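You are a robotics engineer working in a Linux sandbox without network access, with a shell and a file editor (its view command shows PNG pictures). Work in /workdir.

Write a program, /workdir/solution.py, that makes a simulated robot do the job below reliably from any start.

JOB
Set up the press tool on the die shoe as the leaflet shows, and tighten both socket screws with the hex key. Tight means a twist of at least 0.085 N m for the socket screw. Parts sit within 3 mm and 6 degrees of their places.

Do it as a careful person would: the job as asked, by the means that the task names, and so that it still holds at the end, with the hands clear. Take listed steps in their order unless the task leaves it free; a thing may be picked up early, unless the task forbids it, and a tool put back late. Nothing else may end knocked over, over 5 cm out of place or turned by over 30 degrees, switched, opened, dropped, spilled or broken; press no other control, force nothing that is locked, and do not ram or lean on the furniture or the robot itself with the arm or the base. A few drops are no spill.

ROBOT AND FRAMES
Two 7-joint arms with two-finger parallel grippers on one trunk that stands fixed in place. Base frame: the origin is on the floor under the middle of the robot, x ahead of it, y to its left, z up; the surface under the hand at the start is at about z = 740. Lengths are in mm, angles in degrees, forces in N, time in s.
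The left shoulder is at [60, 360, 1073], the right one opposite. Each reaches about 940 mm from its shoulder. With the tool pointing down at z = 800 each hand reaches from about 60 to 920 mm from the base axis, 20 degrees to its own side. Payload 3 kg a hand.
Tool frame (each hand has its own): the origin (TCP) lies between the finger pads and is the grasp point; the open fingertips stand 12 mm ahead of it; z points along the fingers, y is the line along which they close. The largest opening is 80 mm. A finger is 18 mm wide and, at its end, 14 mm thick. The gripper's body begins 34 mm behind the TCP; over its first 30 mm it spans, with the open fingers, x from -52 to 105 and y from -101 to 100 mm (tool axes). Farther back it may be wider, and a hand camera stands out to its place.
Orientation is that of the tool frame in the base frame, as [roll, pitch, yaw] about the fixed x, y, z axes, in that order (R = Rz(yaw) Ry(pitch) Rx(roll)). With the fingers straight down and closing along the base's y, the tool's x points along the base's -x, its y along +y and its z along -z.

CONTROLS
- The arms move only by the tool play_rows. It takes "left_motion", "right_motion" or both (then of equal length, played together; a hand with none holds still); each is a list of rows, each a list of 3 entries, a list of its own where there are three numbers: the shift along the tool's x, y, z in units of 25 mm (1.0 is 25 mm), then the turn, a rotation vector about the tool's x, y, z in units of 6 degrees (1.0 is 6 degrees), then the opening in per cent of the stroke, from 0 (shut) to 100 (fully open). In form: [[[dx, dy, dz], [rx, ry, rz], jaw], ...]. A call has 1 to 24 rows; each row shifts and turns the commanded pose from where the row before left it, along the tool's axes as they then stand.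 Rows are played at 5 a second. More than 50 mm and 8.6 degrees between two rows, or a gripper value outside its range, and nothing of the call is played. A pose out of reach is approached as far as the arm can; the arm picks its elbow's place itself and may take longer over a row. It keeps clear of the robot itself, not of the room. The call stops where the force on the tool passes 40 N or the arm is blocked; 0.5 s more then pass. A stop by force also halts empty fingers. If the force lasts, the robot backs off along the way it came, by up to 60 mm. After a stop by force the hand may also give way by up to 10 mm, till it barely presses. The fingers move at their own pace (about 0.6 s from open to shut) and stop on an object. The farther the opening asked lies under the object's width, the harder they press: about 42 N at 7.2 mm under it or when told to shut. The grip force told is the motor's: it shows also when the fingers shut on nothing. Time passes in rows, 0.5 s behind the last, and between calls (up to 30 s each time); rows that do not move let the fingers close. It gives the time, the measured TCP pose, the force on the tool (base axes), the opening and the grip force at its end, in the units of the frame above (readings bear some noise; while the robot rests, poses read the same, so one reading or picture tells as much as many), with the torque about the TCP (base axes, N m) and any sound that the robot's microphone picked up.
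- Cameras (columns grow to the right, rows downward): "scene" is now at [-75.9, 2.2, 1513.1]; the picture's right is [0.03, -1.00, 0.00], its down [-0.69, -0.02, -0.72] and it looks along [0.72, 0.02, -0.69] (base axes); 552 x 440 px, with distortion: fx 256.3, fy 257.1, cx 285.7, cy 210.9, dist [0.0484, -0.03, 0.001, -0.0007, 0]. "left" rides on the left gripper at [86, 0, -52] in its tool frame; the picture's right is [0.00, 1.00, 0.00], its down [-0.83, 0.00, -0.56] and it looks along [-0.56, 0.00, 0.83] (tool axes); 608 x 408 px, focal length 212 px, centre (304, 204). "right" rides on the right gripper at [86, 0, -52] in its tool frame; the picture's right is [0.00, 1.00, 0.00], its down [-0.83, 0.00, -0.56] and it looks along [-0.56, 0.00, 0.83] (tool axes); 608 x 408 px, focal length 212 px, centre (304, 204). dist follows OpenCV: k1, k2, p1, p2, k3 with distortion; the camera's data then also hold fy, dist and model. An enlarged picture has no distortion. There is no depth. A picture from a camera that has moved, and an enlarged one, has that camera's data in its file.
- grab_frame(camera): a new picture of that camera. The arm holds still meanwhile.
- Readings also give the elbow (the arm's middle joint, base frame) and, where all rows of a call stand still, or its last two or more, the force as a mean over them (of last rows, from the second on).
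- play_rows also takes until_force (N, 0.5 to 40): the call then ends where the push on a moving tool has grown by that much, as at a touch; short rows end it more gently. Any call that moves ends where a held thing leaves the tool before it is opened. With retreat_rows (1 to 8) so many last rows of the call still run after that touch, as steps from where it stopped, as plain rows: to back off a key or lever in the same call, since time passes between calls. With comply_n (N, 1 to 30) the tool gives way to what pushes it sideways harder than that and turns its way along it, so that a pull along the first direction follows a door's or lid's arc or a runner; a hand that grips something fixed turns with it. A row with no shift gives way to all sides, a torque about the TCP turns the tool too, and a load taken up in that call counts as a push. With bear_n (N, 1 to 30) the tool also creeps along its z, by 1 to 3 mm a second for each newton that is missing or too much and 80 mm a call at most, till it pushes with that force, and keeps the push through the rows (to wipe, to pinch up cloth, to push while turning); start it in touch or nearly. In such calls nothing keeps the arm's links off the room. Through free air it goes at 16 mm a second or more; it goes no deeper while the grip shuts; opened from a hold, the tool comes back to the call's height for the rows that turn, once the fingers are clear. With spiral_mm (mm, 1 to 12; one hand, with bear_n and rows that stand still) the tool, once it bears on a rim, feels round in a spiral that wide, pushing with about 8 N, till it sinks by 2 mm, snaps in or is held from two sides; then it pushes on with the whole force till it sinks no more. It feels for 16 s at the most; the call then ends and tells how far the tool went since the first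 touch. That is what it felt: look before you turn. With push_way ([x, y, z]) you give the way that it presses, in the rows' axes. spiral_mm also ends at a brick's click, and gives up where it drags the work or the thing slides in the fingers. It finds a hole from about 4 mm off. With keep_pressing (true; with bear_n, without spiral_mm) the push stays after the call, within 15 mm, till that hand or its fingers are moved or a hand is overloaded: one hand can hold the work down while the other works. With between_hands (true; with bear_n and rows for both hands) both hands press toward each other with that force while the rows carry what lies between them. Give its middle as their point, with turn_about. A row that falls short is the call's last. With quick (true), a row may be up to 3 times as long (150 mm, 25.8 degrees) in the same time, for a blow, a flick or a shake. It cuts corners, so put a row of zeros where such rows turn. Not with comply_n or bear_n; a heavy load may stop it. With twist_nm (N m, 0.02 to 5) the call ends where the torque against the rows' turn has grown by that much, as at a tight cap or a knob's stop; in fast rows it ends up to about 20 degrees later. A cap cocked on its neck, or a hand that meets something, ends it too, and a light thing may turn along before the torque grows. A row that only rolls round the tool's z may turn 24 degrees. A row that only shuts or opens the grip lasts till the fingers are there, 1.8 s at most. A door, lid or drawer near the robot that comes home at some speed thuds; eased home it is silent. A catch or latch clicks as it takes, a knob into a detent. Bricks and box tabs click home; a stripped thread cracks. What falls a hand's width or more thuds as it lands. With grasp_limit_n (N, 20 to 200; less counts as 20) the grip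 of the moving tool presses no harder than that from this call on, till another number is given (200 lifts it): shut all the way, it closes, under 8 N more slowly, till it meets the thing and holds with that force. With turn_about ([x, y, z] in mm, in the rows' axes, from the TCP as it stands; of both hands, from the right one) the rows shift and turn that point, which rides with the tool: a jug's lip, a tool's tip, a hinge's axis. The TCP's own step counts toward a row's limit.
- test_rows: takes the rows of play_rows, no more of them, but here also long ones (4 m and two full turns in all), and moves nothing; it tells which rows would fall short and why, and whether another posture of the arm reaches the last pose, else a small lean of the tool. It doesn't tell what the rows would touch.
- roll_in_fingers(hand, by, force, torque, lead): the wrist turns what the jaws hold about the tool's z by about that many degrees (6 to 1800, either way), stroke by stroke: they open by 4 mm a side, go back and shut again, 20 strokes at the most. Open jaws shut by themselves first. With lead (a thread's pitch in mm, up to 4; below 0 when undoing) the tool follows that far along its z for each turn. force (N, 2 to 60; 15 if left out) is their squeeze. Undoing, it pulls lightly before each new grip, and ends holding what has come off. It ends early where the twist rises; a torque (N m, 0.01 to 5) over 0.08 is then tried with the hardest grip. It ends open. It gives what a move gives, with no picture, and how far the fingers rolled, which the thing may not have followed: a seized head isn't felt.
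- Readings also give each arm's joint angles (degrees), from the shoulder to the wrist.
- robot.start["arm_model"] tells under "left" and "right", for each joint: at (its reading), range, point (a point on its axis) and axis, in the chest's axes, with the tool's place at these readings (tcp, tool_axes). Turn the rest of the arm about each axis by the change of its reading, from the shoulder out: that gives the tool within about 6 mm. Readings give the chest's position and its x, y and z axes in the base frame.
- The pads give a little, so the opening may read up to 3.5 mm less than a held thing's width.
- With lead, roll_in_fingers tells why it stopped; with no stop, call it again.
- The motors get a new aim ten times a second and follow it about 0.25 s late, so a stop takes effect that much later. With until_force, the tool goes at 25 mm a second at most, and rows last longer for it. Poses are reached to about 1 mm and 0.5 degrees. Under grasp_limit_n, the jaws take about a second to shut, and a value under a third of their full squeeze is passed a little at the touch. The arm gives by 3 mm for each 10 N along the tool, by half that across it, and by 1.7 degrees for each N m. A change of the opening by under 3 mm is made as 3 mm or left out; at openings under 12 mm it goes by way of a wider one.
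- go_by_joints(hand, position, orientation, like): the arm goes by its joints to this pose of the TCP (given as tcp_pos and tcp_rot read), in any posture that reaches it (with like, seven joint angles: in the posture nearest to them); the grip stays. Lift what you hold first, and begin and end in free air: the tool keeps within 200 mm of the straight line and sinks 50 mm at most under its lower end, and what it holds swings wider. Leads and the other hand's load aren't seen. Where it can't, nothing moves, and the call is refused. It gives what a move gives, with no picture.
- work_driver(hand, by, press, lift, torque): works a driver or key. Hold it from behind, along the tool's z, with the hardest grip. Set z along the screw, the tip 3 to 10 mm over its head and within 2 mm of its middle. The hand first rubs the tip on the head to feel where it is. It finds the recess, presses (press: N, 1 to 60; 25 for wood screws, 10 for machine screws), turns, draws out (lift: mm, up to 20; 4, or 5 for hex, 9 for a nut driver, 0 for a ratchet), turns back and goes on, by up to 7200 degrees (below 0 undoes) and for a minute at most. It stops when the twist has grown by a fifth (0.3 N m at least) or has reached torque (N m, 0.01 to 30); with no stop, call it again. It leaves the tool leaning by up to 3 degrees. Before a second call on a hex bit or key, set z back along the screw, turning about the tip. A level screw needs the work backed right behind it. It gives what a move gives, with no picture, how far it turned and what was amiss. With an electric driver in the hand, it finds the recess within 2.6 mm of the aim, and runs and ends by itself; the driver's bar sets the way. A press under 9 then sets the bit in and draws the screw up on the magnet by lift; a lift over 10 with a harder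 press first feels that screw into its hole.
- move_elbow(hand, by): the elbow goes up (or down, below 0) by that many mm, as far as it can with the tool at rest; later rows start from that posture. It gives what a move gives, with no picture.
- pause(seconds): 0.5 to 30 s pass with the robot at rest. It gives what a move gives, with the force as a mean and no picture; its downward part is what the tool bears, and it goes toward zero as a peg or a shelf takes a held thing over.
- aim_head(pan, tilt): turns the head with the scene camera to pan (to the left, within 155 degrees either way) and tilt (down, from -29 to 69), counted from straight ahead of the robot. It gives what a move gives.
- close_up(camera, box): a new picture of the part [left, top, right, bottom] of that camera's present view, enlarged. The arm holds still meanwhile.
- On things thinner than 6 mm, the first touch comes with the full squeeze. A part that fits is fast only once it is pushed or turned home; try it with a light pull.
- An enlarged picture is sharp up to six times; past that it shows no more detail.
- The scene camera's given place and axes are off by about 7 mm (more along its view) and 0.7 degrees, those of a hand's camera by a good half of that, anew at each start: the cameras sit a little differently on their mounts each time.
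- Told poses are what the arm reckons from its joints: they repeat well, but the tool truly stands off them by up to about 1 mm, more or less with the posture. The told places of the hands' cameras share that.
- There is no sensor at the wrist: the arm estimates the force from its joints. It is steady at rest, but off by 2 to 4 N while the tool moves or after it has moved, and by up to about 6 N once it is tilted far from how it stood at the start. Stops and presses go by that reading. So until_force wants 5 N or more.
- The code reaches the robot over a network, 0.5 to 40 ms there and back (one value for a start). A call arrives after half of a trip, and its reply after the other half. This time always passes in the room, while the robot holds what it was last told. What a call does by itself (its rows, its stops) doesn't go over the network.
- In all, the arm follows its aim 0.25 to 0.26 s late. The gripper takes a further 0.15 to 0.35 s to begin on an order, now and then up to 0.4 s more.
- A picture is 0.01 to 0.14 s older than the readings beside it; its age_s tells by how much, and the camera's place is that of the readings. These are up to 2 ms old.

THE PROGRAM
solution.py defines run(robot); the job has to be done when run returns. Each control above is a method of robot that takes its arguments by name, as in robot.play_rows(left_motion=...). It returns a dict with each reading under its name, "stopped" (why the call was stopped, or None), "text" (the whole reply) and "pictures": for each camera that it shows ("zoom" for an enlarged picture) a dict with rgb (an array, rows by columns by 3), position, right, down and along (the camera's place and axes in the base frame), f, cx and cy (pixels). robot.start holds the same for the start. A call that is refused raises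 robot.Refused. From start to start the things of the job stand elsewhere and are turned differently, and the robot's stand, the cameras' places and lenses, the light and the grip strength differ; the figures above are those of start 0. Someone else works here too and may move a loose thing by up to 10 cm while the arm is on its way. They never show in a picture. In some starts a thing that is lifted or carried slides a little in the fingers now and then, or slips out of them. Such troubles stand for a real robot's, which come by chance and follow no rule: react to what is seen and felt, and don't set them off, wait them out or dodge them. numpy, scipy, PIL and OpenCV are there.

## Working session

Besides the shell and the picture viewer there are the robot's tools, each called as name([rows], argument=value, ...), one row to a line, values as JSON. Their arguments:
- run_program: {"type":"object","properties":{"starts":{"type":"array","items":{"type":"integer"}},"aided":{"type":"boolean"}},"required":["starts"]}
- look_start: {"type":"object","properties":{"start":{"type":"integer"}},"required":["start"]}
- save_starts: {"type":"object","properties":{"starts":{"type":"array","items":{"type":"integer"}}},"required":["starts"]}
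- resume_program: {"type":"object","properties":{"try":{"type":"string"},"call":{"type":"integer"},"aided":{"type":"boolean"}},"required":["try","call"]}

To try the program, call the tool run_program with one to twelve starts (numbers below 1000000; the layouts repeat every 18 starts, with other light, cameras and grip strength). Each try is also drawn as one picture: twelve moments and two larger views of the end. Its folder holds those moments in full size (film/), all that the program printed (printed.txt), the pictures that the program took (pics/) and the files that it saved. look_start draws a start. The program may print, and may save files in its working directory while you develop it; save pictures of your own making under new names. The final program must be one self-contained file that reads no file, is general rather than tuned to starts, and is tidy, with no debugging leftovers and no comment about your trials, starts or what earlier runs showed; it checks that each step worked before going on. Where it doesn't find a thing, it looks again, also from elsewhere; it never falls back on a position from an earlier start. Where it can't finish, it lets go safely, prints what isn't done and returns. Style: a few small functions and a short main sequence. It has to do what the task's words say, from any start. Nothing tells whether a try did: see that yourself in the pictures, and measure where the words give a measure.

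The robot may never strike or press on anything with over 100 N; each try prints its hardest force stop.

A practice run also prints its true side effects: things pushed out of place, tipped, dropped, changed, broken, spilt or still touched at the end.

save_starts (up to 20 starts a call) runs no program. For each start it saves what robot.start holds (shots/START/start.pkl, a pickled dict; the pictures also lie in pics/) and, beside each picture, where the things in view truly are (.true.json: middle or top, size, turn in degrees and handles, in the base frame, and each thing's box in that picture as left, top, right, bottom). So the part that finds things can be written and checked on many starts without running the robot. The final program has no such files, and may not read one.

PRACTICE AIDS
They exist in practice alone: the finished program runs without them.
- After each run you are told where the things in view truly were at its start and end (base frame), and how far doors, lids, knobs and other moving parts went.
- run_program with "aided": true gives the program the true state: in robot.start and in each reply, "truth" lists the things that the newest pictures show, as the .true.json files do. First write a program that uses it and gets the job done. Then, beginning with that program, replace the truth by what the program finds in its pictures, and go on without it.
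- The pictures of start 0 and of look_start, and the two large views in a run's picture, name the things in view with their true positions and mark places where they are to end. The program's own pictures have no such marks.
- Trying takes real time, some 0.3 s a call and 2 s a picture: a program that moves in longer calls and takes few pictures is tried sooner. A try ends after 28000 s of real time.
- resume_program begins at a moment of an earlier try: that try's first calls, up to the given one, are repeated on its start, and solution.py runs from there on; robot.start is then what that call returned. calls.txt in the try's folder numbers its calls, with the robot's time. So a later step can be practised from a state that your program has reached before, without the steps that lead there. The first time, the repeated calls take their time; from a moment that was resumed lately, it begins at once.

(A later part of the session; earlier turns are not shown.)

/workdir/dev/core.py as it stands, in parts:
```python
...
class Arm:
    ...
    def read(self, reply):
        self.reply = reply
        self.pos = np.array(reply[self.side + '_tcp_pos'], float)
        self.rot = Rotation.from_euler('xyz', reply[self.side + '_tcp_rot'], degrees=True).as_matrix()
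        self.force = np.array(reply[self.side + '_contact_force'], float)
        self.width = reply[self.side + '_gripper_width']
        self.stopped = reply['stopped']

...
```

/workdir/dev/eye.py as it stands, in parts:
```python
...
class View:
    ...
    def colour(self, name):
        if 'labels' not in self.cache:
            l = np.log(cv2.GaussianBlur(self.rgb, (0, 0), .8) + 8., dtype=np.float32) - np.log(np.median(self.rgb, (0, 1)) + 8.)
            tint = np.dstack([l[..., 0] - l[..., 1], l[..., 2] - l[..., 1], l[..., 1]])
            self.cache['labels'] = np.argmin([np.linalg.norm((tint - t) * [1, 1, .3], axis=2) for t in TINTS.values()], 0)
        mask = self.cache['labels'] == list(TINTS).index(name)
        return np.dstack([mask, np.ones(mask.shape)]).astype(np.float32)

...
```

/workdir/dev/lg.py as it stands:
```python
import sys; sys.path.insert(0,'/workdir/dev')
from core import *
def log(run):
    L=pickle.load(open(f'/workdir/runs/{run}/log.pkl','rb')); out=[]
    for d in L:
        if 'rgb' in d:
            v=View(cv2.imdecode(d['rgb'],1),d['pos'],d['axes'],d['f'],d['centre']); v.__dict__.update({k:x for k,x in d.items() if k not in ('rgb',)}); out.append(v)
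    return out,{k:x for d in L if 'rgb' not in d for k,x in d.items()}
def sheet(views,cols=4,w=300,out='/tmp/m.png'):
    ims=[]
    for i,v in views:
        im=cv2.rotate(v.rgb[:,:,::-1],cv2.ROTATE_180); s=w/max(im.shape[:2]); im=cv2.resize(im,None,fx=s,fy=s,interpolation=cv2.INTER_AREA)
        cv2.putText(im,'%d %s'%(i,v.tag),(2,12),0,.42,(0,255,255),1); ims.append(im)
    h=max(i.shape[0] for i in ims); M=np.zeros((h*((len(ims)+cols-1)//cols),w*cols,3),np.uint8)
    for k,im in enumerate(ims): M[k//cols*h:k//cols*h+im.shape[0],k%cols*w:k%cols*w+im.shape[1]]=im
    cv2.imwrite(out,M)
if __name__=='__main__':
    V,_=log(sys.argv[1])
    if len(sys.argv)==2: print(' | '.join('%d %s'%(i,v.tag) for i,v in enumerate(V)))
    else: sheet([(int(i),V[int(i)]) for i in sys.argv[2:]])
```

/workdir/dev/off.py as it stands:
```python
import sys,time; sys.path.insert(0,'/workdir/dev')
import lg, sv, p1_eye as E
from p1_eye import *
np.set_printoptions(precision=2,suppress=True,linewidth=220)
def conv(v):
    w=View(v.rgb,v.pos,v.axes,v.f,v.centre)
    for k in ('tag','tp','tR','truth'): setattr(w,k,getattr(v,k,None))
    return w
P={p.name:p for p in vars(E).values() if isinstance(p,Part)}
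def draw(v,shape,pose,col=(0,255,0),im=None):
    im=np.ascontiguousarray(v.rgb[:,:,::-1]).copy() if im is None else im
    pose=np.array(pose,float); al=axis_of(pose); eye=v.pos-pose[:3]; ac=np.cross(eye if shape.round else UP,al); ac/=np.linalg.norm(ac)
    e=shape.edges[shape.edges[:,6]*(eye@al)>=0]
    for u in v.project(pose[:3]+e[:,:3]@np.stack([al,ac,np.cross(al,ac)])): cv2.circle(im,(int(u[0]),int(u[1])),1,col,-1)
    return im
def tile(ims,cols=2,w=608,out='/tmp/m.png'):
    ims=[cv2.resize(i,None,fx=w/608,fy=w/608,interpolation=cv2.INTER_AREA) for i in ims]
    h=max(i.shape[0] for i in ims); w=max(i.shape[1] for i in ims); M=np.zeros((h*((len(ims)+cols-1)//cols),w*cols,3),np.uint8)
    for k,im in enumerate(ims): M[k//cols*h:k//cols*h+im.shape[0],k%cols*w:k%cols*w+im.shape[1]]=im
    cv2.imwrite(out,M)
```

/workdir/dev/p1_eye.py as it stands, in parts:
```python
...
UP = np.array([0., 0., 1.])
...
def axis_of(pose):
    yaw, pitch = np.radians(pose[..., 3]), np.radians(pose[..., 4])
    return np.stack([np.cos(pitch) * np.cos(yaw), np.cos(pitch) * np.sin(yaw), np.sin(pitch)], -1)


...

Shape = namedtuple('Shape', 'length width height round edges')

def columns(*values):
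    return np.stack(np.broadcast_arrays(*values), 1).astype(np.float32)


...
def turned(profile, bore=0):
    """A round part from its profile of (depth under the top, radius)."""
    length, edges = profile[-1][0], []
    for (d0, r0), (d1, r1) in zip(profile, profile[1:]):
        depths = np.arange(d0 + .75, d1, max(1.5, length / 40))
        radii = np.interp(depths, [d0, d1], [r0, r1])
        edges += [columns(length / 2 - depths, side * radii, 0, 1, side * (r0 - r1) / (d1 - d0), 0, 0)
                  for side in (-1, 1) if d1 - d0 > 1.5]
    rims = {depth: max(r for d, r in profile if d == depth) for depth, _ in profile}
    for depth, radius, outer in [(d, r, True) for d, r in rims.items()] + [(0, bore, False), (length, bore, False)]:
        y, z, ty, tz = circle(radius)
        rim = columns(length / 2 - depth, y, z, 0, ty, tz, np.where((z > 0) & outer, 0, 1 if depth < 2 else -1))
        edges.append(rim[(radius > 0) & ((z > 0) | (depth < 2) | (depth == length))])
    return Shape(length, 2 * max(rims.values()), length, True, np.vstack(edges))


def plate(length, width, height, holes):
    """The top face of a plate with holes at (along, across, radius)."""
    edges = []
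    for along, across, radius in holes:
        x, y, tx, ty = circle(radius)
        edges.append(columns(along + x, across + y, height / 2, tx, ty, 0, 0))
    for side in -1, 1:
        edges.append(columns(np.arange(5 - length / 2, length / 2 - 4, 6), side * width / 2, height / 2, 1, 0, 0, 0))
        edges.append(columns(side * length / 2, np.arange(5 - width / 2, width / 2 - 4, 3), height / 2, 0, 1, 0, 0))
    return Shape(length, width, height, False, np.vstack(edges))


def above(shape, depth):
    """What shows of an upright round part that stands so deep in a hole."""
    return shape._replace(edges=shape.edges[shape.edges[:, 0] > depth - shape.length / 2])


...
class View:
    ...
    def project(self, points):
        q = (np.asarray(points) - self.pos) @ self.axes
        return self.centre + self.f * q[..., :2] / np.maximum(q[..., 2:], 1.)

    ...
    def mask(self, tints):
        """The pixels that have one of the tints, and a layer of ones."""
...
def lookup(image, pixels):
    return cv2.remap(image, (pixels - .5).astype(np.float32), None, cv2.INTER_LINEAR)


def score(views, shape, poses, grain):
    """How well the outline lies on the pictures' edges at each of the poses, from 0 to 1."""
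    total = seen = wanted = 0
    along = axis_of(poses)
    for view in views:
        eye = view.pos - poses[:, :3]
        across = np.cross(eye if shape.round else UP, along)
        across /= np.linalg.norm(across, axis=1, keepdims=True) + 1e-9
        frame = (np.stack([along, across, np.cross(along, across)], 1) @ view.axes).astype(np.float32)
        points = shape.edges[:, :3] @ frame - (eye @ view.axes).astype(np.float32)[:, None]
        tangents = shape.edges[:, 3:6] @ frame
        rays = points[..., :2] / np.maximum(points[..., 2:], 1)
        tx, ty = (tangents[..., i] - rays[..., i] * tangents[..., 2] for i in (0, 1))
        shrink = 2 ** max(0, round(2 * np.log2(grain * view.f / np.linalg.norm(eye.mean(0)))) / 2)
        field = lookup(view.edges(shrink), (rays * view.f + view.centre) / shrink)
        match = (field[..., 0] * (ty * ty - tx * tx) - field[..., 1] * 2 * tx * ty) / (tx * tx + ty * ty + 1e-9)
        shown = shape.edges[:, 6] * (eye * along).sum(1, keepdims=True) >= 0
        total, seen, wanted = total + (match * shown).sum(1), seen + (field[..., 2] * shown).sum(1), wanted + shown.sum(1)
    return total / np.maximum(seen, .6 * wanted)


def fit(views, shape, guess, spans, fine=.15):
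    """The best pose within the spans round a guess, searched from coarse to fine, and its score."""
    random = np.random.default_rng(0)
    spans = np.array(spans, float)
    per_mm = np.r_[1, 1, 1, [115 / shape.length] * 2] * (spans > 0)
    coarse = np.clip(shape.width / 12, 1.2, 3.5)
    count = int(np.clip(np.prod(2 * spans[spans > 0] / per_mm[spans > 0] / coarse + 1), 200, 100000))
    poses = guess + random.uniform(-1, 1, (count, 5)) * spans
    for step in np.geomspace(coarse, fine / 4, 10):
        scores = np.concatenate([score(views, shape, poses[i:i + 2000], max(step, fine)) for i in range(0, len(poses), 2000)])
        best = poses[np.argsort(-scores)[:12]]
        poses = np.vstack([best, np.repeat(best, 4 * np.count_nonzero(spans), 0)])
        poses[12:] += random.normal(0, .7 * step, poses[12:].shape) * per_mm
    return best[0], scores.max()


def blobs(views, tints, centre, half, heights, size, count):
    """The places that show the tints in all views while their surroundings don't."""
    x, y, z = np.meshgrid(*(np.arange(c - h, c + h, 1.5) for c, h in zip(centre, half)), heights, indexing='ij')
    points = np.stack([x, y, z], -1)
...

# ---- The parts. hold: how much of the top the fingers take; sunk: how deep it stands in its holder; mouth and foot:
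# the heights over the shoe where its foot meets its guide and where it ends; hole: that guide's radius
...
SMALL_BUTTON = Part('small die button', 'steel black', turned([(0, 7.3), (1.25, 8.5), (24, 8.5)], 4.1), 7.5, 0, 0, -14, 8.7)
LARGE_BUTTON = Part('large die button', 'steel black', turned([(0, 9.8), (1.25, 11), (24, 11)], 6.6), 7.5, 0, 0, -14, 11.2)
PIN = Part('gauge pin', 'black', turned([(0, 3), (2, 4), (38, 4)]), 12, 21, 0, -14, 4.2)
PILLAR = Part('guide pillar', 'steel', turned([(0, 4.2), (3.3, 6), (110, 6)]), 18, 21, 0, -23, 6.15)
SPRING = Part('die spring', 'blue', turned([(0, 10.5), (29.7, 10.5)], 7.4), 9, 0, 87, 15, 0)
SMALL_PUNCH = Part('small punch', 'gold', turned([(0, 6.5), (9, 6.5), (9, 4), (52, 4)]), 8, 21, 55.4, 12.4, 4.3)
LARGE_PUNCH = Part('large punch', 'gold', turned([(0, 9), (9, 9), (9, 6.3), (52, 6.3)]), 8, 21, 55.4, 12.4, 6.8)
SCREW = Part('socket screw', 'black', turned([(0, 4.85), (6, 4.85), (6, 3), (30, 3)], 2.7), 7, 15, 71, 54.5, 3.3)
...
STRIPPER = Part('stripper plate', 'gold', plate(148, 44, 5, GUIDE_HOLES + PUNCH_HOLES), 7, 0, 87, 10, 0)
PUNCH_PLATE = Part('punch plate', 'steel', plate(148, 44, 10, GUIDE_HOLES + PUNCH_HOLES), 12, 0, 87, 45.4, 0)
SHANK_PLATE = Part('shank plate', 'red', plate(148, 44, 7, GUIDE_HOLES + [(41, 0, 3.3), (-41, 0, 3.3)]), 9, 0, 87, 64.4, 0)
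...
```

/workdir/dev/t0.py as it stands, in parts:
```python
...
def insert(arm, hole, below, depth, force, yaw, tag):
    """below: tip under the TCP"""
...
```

View /tmp/m.png

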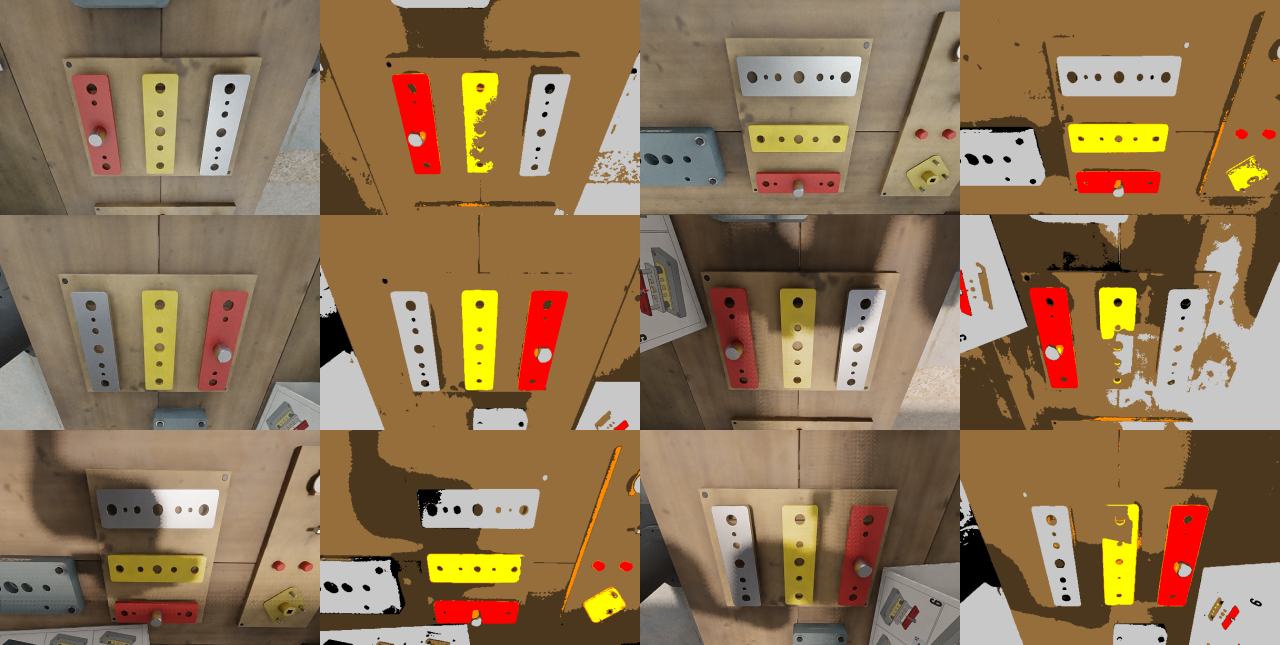

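```bash
cd /workdir; python3 - <<'E'
s=open('dev/p1_eye.py').read()
a=s.index('def score('); b=s.index('# ---- The parts')
s=s[:a]+'''def score(views, shape, poses, grain):
    """How well the outline lies on the pictures' edges at each of the poses, from 0 to 1."""
    if len(poses) > 2000:
        return np.concatenate([score(views, shape, poses[i:i + 2000], grain) for i in range(0, len(poses), 2000)])
    total = seen = wanted = 0
    along, edges = axis_of(poses), shape.edges[::int(np.ceil(grain))]
    for view in views:
        eye = view.pos - poses[:, :3]
        across = np.cross(eye if shape.round else UP, along)
        across /= np.linalg.norm(across, axis=1, keepdims=True) + 1e-9
        frame = (np.stack([along, across, np.cross(along, across)], 1) @ view.axes).astype(np.float32)
        points = edges[:, :3] @ frame - (eye @ view.axes).astype(np.float32)[:, None]
        tangents = edges[:, 3:6] @ frame
        rays = points[..., :2] / np.maximum(points[..., 2:], 1)
        tx, ty = (tangents[..., i] - rays[..., i] * tangents[..., 2] for i in (0, 1))
        shrink = 2 ** max(0, round(2 * np.log2(grain * view.f / np.linalg.norm(eye, axis=1).mean())) / 2)
        field = lookup(view.edges(shrink), (rays * view.f + view.centre) / shrink)
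        match = (field[..., 0] * (ty * ty - tx * tx) - field[..., 1] * 2 * tx * ty) / (tx * tx + ty * ty + 1e-9)
        shown = edges[:, 6] * (eye * along).sum(1, keepdims=True) >= 0
        total, seen, wanted = total + (match * shown).sum(1), seen + (field[..., 2] * shown).sum(1), wanted + shown.sum(1)
    return total / np.maximum(seen, .6 * wanted)


def fit(views, shape, guess, spans, fine=.15):
    """The best pose within the spans round a guess, searched from coarse to fine, and its score."""
    random = np.random.default_rng(0)
    spans = np.array(spans, float)
    per_mm = np.r_[1, 1, 1, [115 / shape.length] * 2] * (spans > 0)
    count = int(np.clip(np.prod(2 * spans[spans > 0] / per_mm[spans > 0] / shape.grain + 1), 200, 100000))
    poses = guess + random.uniform(-1, 1, (count, 5)) * spans
    for step in np.geomspace(shape.grain, fine / 4, 10):
        scores = score(views, shape, poses, max(step, fine))
        best = poses[np.argsort(-scores)[:12]]
        poses = np.vstack([best, np.repeat(best, 4 * np.count_nonzero(spans), 0)])
        poses[12:] += random.normal(0, .7 * step, poses[12:].shape) * per_mm
    return best[0], scores.max()


def tinted(views, tints, points):
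    """The share of the views that show one of the tints at each point of a grid."""
    hits = sum(lookup(view.mask(tints), view.project(points)) for view in views)
    return hits[..., 0] / np.maximum(hits[..., 1], 2)


def search(views, tints, shape, centre, half, heights, pitch, count):
    """The best few poses, with their scores, at the places round a centre that have about the right colour."""
    step, places = shape.grain, []
    for z in heights:
        grid = np.dstack(np.meshgrid(*(np.arange(c - h, c + h, step) for c, h in zip(centre, half)), z))
        places.append(grid[ndimage.gaussian_filter(tinted(views, tints, grid), shape.width / step / 4) > SHARE])
    places = np.vstack(places)
    yaws = [0] if pitch else np.arange(0, 180, step * 115 / shape.length)
    poses = np.vstack([columns(*places.T, yaw, pitch) for yaw in yaws])
    scores, found = score(views, shape, poses, step) if len(poses) else [], []
    while len(found) < count and len(poses):
        guess = poses[scores.argmax()]
        spans = [2, 2, 1.5 * step, 0 if pitch else 3, 0]
        found.append(max((fit(views, shape, guess + [0, 0, 0, flip, 0], spans, .5) for flip in ([0] if pitch else [0, 180])),
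                         key=lambda result: result[1]))
        apart = np.linalg.norm(poses[:, :2] - guess[:2], axis=1) > max(shape.width, 0 if pitch else shape.length / 2)
        poses, scores = poses[apart], scores[apart]
    return found

SHARE = .25

'''+s[b:]
s=s.replace("'length width height round edges'","'length width height round grain edges'").replace("length, True, np.vstack","length, True, 1.4, np.vstack").replace("height, False, np.vstack","height, False, 3., np.vstack")
open('dev/p1_eye.py','w').write(s)
E
cat > /tmp/e.py <<'E'
import sys; sys.path.insert(0,'/workdir/dev')
from off import *
for s in sv.STARTS:
    D=sv.get(s); o='%d'%s
    V=[conv(v) for v in D['plates']]; t=time.time()
    for q in (STRIPPER,PUNCH_PLATE,SHANK_PLATE):
        r=search(V,q.tints,q.shape,(D['S0']+[-35,240,0])[:2],[170,135],np.array([742,753,764])+q.shape.height/2,0,2)
        r.sort(key=lambda x:-x[1]); o+=' | %s'%(r and '%s %s'%((r[0][0][:3]+[0,0,q.shape.height/2]-D['T'][q.name][0]).round(1),np.array([x[1] for x in r])))
    print(o,'%.1fs'%(time.time()-t))
    if s in (2,3,12): continue
    V=[conv(v) for v in D['board']]; t=time.time(); found=[]
    for q in (SMALL_BUTTON,LARGE_BUTTON,PIN,PILLAR,SPRING,SMALL_PUNCH,LARGE_PUNCH,SCREW):
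        found+=[(sc,q,p) for p,sc in search(V,q.tints,above(q.shape,q.sunk),(D['S0']+[-38,-235,0])[:2],[175,135],np.array([740,766-q.sunk])+q.shape.height/2,90,4)]
    found.sort(key=lambda f:-f[0]); keep=[]; o='  '; nf=0
    for f in found:
        near=[q for q in keep if np.linalg.norm(q[2][:2]-f[2][:2])<14]; tag=lambda q:''.join(w[:2] for w in q.name.split())
        err=min(np.linalg.norm(p-f[2][:3]-[0,0,f[1].shape.height/2]+(D['S']-D['S0'])) for p in D['T'][f[1].name])
        if not near:
            keep.append(f)
            if err<3.5: o+=' %s %.2f(%.1f)'%(tag(f[1]),f[0],err)
            elif nf<2: o+=' FALSE:%s %.2f'%(tag(f[1]),f[0]); nf+=1
        elif f[0]>near[0][0]-.1 and f[0]>.25: o+=' [%s %.2f<%s]'%(tag(f[1]),f[0],tag(near[0][1]))
    print(o,'%.1fs'%(time.time()-t))
E
python3 /tmp/e.py
```

```text
0 | [0.3 1.3 1. ] [0.67 0.16] | [0.6 0.9 0.6] [0.62 0.14] | [0.2 1.8 0.6] [0.63 0.17] 5.9s
   disp 0.68(0.7) disp 0.66(0.6) ladibu 0.55(0.5) smdibu 0.49(0.8) sosc 0.48(0.3) sosc 0.48(0.4) gapi 0.48(0.5) gapi 0.47(0.5) smdibu 0.47(0.6) [gapi 0.44<sosc] [gapi 0.44<sosc] lapu 0.43(0.6) smpu 0.42(0.2) smpu 0.42(0.5) FALSE:disp 0.22 FALSE:disp 0.19 1.1s
2 | [-0.4  0.8 -0.8] [0.66 0.13] | [-0.6  1.  -0.6] [0.72 0.16] | [-0.1  0.7 -1. ] [0.65 0.17] 4.9s
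3 | [-0.2  0.4  0.2] [0.65 0.15] | [0.1 0.1 0.2] [0.58 0.15] | [-0.2  0.8 -0.2] [0.6  0.16] 7.4s
5 | [-0.2  1.2  2.4] [0.68 0.15] | [ 0.2 -0.4  2.3] [0.64 0.14] | [-0.5  2.3  2.4] [0.65 0.16] 5.1s
   disp 0.65(0.8) disp 0.62(1.0) smdibu 0.55(0.3) ladibu 0.54(0.8) smdibu 0.49(0.4) gapi 0.49(0.2) gapi 0.48(0.5) sosc 0.48(0.3) gupi 0.47(0.3) sosc 0.46(0.6) lapu 0.42(1.0) [gapi 0.41<sosc] smpu 0.41(1.0) [gapi 0.40<sosc] smpu 0.40(1.4) FALSE:smdibu 0.20 FALSE:disp 0.18 1.1s
7 | [ 0.4 -0.9  2.5] [0.36 0.11] | [-0.8 -0.6  4. ] [0.36 0.1 ] | [ 1.8 -1.7  3.5] [0.32 0.13] 7.0s
   disp 0.66(0.4) disp 0.63(0.5) smdibu 0.52(0.9) ladibu 0.50(1.0) gapi 0.49(0.6) sosc 0.49(0.2) smdibu 0.49(0.7) sosc 0.48(0.2) gapi 0.48(0.8) [gapi 0.45<sosc] [gapi 0.43<sosc] lapu 0.43(0.7) smpu 0.41(0.6) smpu 0.40(0.6) FALSE:disp 0.25 FALSE:disp 0.23 1.1s
9 | [-1.1 -0.7  0.4] [0.66 0.14] | [-1.  -0.2  0.5] [0.76 0.14] | [-1.  -1.3 -0. ] [0.7  0.17] 4.6s
   disp 0.72(1.3) disp 0.71(1.3) sosc 0.51(1.2) FALSE:gapi 0.50 ladibu 0.50(1.3) smdibu 0.49(0.7) gapi 0.49(1.3) [sosc 0.48<gapi] [gapi 0.48<sosc] gapi 0.48(1.4) smdibu 0.48(1.1) lapu 0.47(1.2) smpu 0.46(1.1) smpu 0.41(1.0) FALSE:disp 0.22 1.1s
12 | [ 0.1  0.1 -4.1] [0.58 0.14] | [-0.2  1.6 -3.7] [0.48 0.11] | [ 0.  -1.5 -4.5] [0.5  0.11] 5.1s
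16 | [-0.3 -0.2 -0.4] [0.65 0.14] | [-0.8 -0.3 -0.5] [0.76 0.17] | [-0.1 -0.3 -0.4] [0.68 0.15] 6.9s
   disp 0.70(1.3) disp 0.64(1.8) ladibu 0.52(0.8) smdibu 0.50(1.2) smdibu 0.50(1.0) gapi 0.47(1.0) sosc 0.47(1.2) sosc 0.46(1.6) gapi 0.44(1.0) [gapi 0.42<sosc] lapu 0.42(0.7) [gapi 0.41<sosc] smpu 0.39(1.1) smpu 0.34(1.2) FALSE:gupi 0.25 FALSE:disp 0.20 1.5s
```

```bash
cd /workdir; python3 - <<'E'
s=open('dev/p1_eye.py').read()
s=s.replace('''    step, places = shape.grain, []
    for z in heights:
        grid = np.dstack(np.meshgrid(*(np.arange(c - h, c + h, step) for c, h in zip(centre, half)), z))
        places.append(grid[ndimage.gaussian_filter(tinted(views, tints, grid), shape.width / step / 4) > SHARE])
''','''    step, places = shape.grain, []
    rise = (shape.width if shape.round and not pitch else shape.height) / 2
    for floor in floors:
        grid = np.dstack(np.meshgrid(*(np.arange(c - h, c + h, step) for c, h in zip(centre[:2], half)), floor + 2 * rise))
        places.append(grid[ndimage.gaussian_filter(tinted(views, tints, grid), shape.width / step / 4) > SHARE] - rise * UP)
''').replace("half, heights, pitch","half, floors, pitch")
open('dev/p1_eye.py','w').write(s)
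E
cat > /tmp/e.py <<'E'
import sys; sys.path.insert(0,'/workdir/dev')
from off import *
RP=(SMALL_BUTTON,LARGE_BUTTON,PIN,PILLAR,SPRING,SMALL_PUNCH,LARGE_PUNCH,SCREW)
for s in (0,5,7,9,16):
    D=sv.get(s)
    V=[conv(v) for v in D['board']]; t=time.time(); found=[]
    for q in RP:
        found+=[(sc,q,p) for p,sc in search(V,q.tints,above(q.shape,q.sunk),(D['S0']+[-38,-235,0]),[175,135],[740,766-q.sunk],90,4)]
    found.sort(key=lambda f:-f[0]); keep=[]; o='  '; nf=0
    for f in found:
        near=[q for q in keep if np.linalg.norm(q[2][:2]-f[2][:2])<14]; tag=lambda q:''.join(w[:2] for w in q.name.split())
        err=min(np.linalg.norm(p-f[2][:3]-[0,0,f[1].shape.height/2]+(D['S']-D['S0'])) for p in D['T'][f[1].name])
        if not near:
            keep.append(f)
            if err<3.5: o+=' %s %.2f'%(tag(f[1]),f[0])
            elif nf<2: o+=' FALSE:%s %.2f'%(tag(f[1]),f[0]); nf+=1
    print(o,'%.1fs'%(time.time()-t))
L,I=lg.log('020_start2'); V=[conv(v) for v in L[12:16]]
for q in RP:
    t=time.time(); r=search(V,q.tints,q.shape,I['S0']+[-38,-235,0],[175,135],[740,766.5],0,3)
    print(q.name,[(p.round().tolist(),round(float(s),2)) for p,s in r],'%.1fs'%(time.time()-t))
E
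python3 /tmp/e.py
```

```text
   disp 0.68 disp 0.66 gupi 0.55 ladibu 0.55 smdibu 0.49 gupi 0.49 sosc 0.48 sosc 0.48 gapi 0.48 gapi 0.47 smdibu 0.47 lapu 0.43 smpu 0.42 smpu 0.42 FALSE:disp 0.22 FALSE:disp 0.21 1.3s
   disp 0.65 disp 0.62 smdibu 0.55 ladibu 0.54 gupi 0.50 smdibu 0.49 gapi 0.49 gapi 0.48 sosc 0.48 gupi 0.47 sosc 0.46 lapu 0.42 smpu 0.41 smpu 0.40 FALSE:disp 0.18 FALSE:smdibu 0.15 1.2s
   disp 0.66 disp 0.63 gupi 0.53 smdibu 0.52 ladibu 0.50 gapi 0.49 sosc 0.49 smdibu 0.49 sosc 0.48 gapi 0.48 gupi 0.47 lapu 0.43 smpu 0.41 smpu 0.40 FALSE:disp 0.25 FALSE:disp 0.23 1.2s
   disp 0.72 disp 0.71 gupi 0.55 gupi 0.55 sosc 0.51 FALSE:gapi 0.50 ladibu 0.50 smdibu 0.49 gapi 0.49 gapi 0.48 smdibu 0.48 lapu 0.47 smpu 0.46 smpu 0.41 FALSE:disp 0.22 1.2s
   disp 0.70 disp 0.64 ladibu 0.52 smdibu 0.50 smdibu 0.50 gapi 0.47 gupi 0.47 sosc 0.47 sosc 0.46 gapi 0.44 gupi 0.43 lapu 0.42 smpu 0.39 FALSE:smdibu 0.18 FALSE:gupi 0.15 1.7s
small die button [([689.0, -209.0, 775.0, 88.0, 0.0], 0.31), ([596.0, -157.0, 775.0, 29.0, 0.0], 0.22), ([526.0, -345.0, 775.0, 141.0, 0.0], 0.19)] 2.7s
large die button [([700.0, -208.0, 778.0, 181.0, 0.0], 0.26), ([597.0, -160.0, 777.0, 27.0, 0.0], 0.21), ([523.0, -349.0, 780.0, 141.0, 0.0], 0.21)] 3.7s
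gauge pin [([713.0, -86.0, 767.0, 180.0, 0.0], 0.31), ([751.0, -85.0, 767.0, 180.0, 0.0], 0.23), ([530.0, -153.0, 773.0, 90.0, 0.0], 0.24)] 0.6s
guide pillar [([741.0, -87.0, 767.0, 360.0, 0.0], 0.32), ([877.0, -139.0, 767.0, 269.0, 0.0], 0.27), ([867.0, -86.0, 771.0, 89.0, 0.0], 0.22)] 5.6s
die spring [([693.0, -155.0, 779.0, 355.0, 0.0], 0.25), ([698.0, -229.0, 776.0, 186.0, 0.0], 0.24), ([699.0, -134.0, 745.0, 87.0, 0.0], 0.16)] 0.9s
small punch [([666.0, -202.0, 769.0, 0.0, 0.0], 0.11), ([654.0, -145.0, 771.0, 89.0, 0.0], 0.09), ([865.0, -347.0, 742.0, 299.0, 0.0], 0.08)] 0.5s
large punch [([666.0, -202.0, 770.0, -5.0, 0.0], 0.13), ([671.0, -261.0, 773.0, 57.0, 0.0], 0.06), ([661.0, -151.0, 779.0, -5.0, 0.0], 0.09)] 0.6s
socket screw [([715.0, -88.0, 745.0, 182.0, 0.0], 0.23), ([526.0, -157.0, 768.0, 84.0, 0.0], 0.16), ([778.0, -83.0, 748.0, 0.0, 0.0], 0.16)] 0.6s
```

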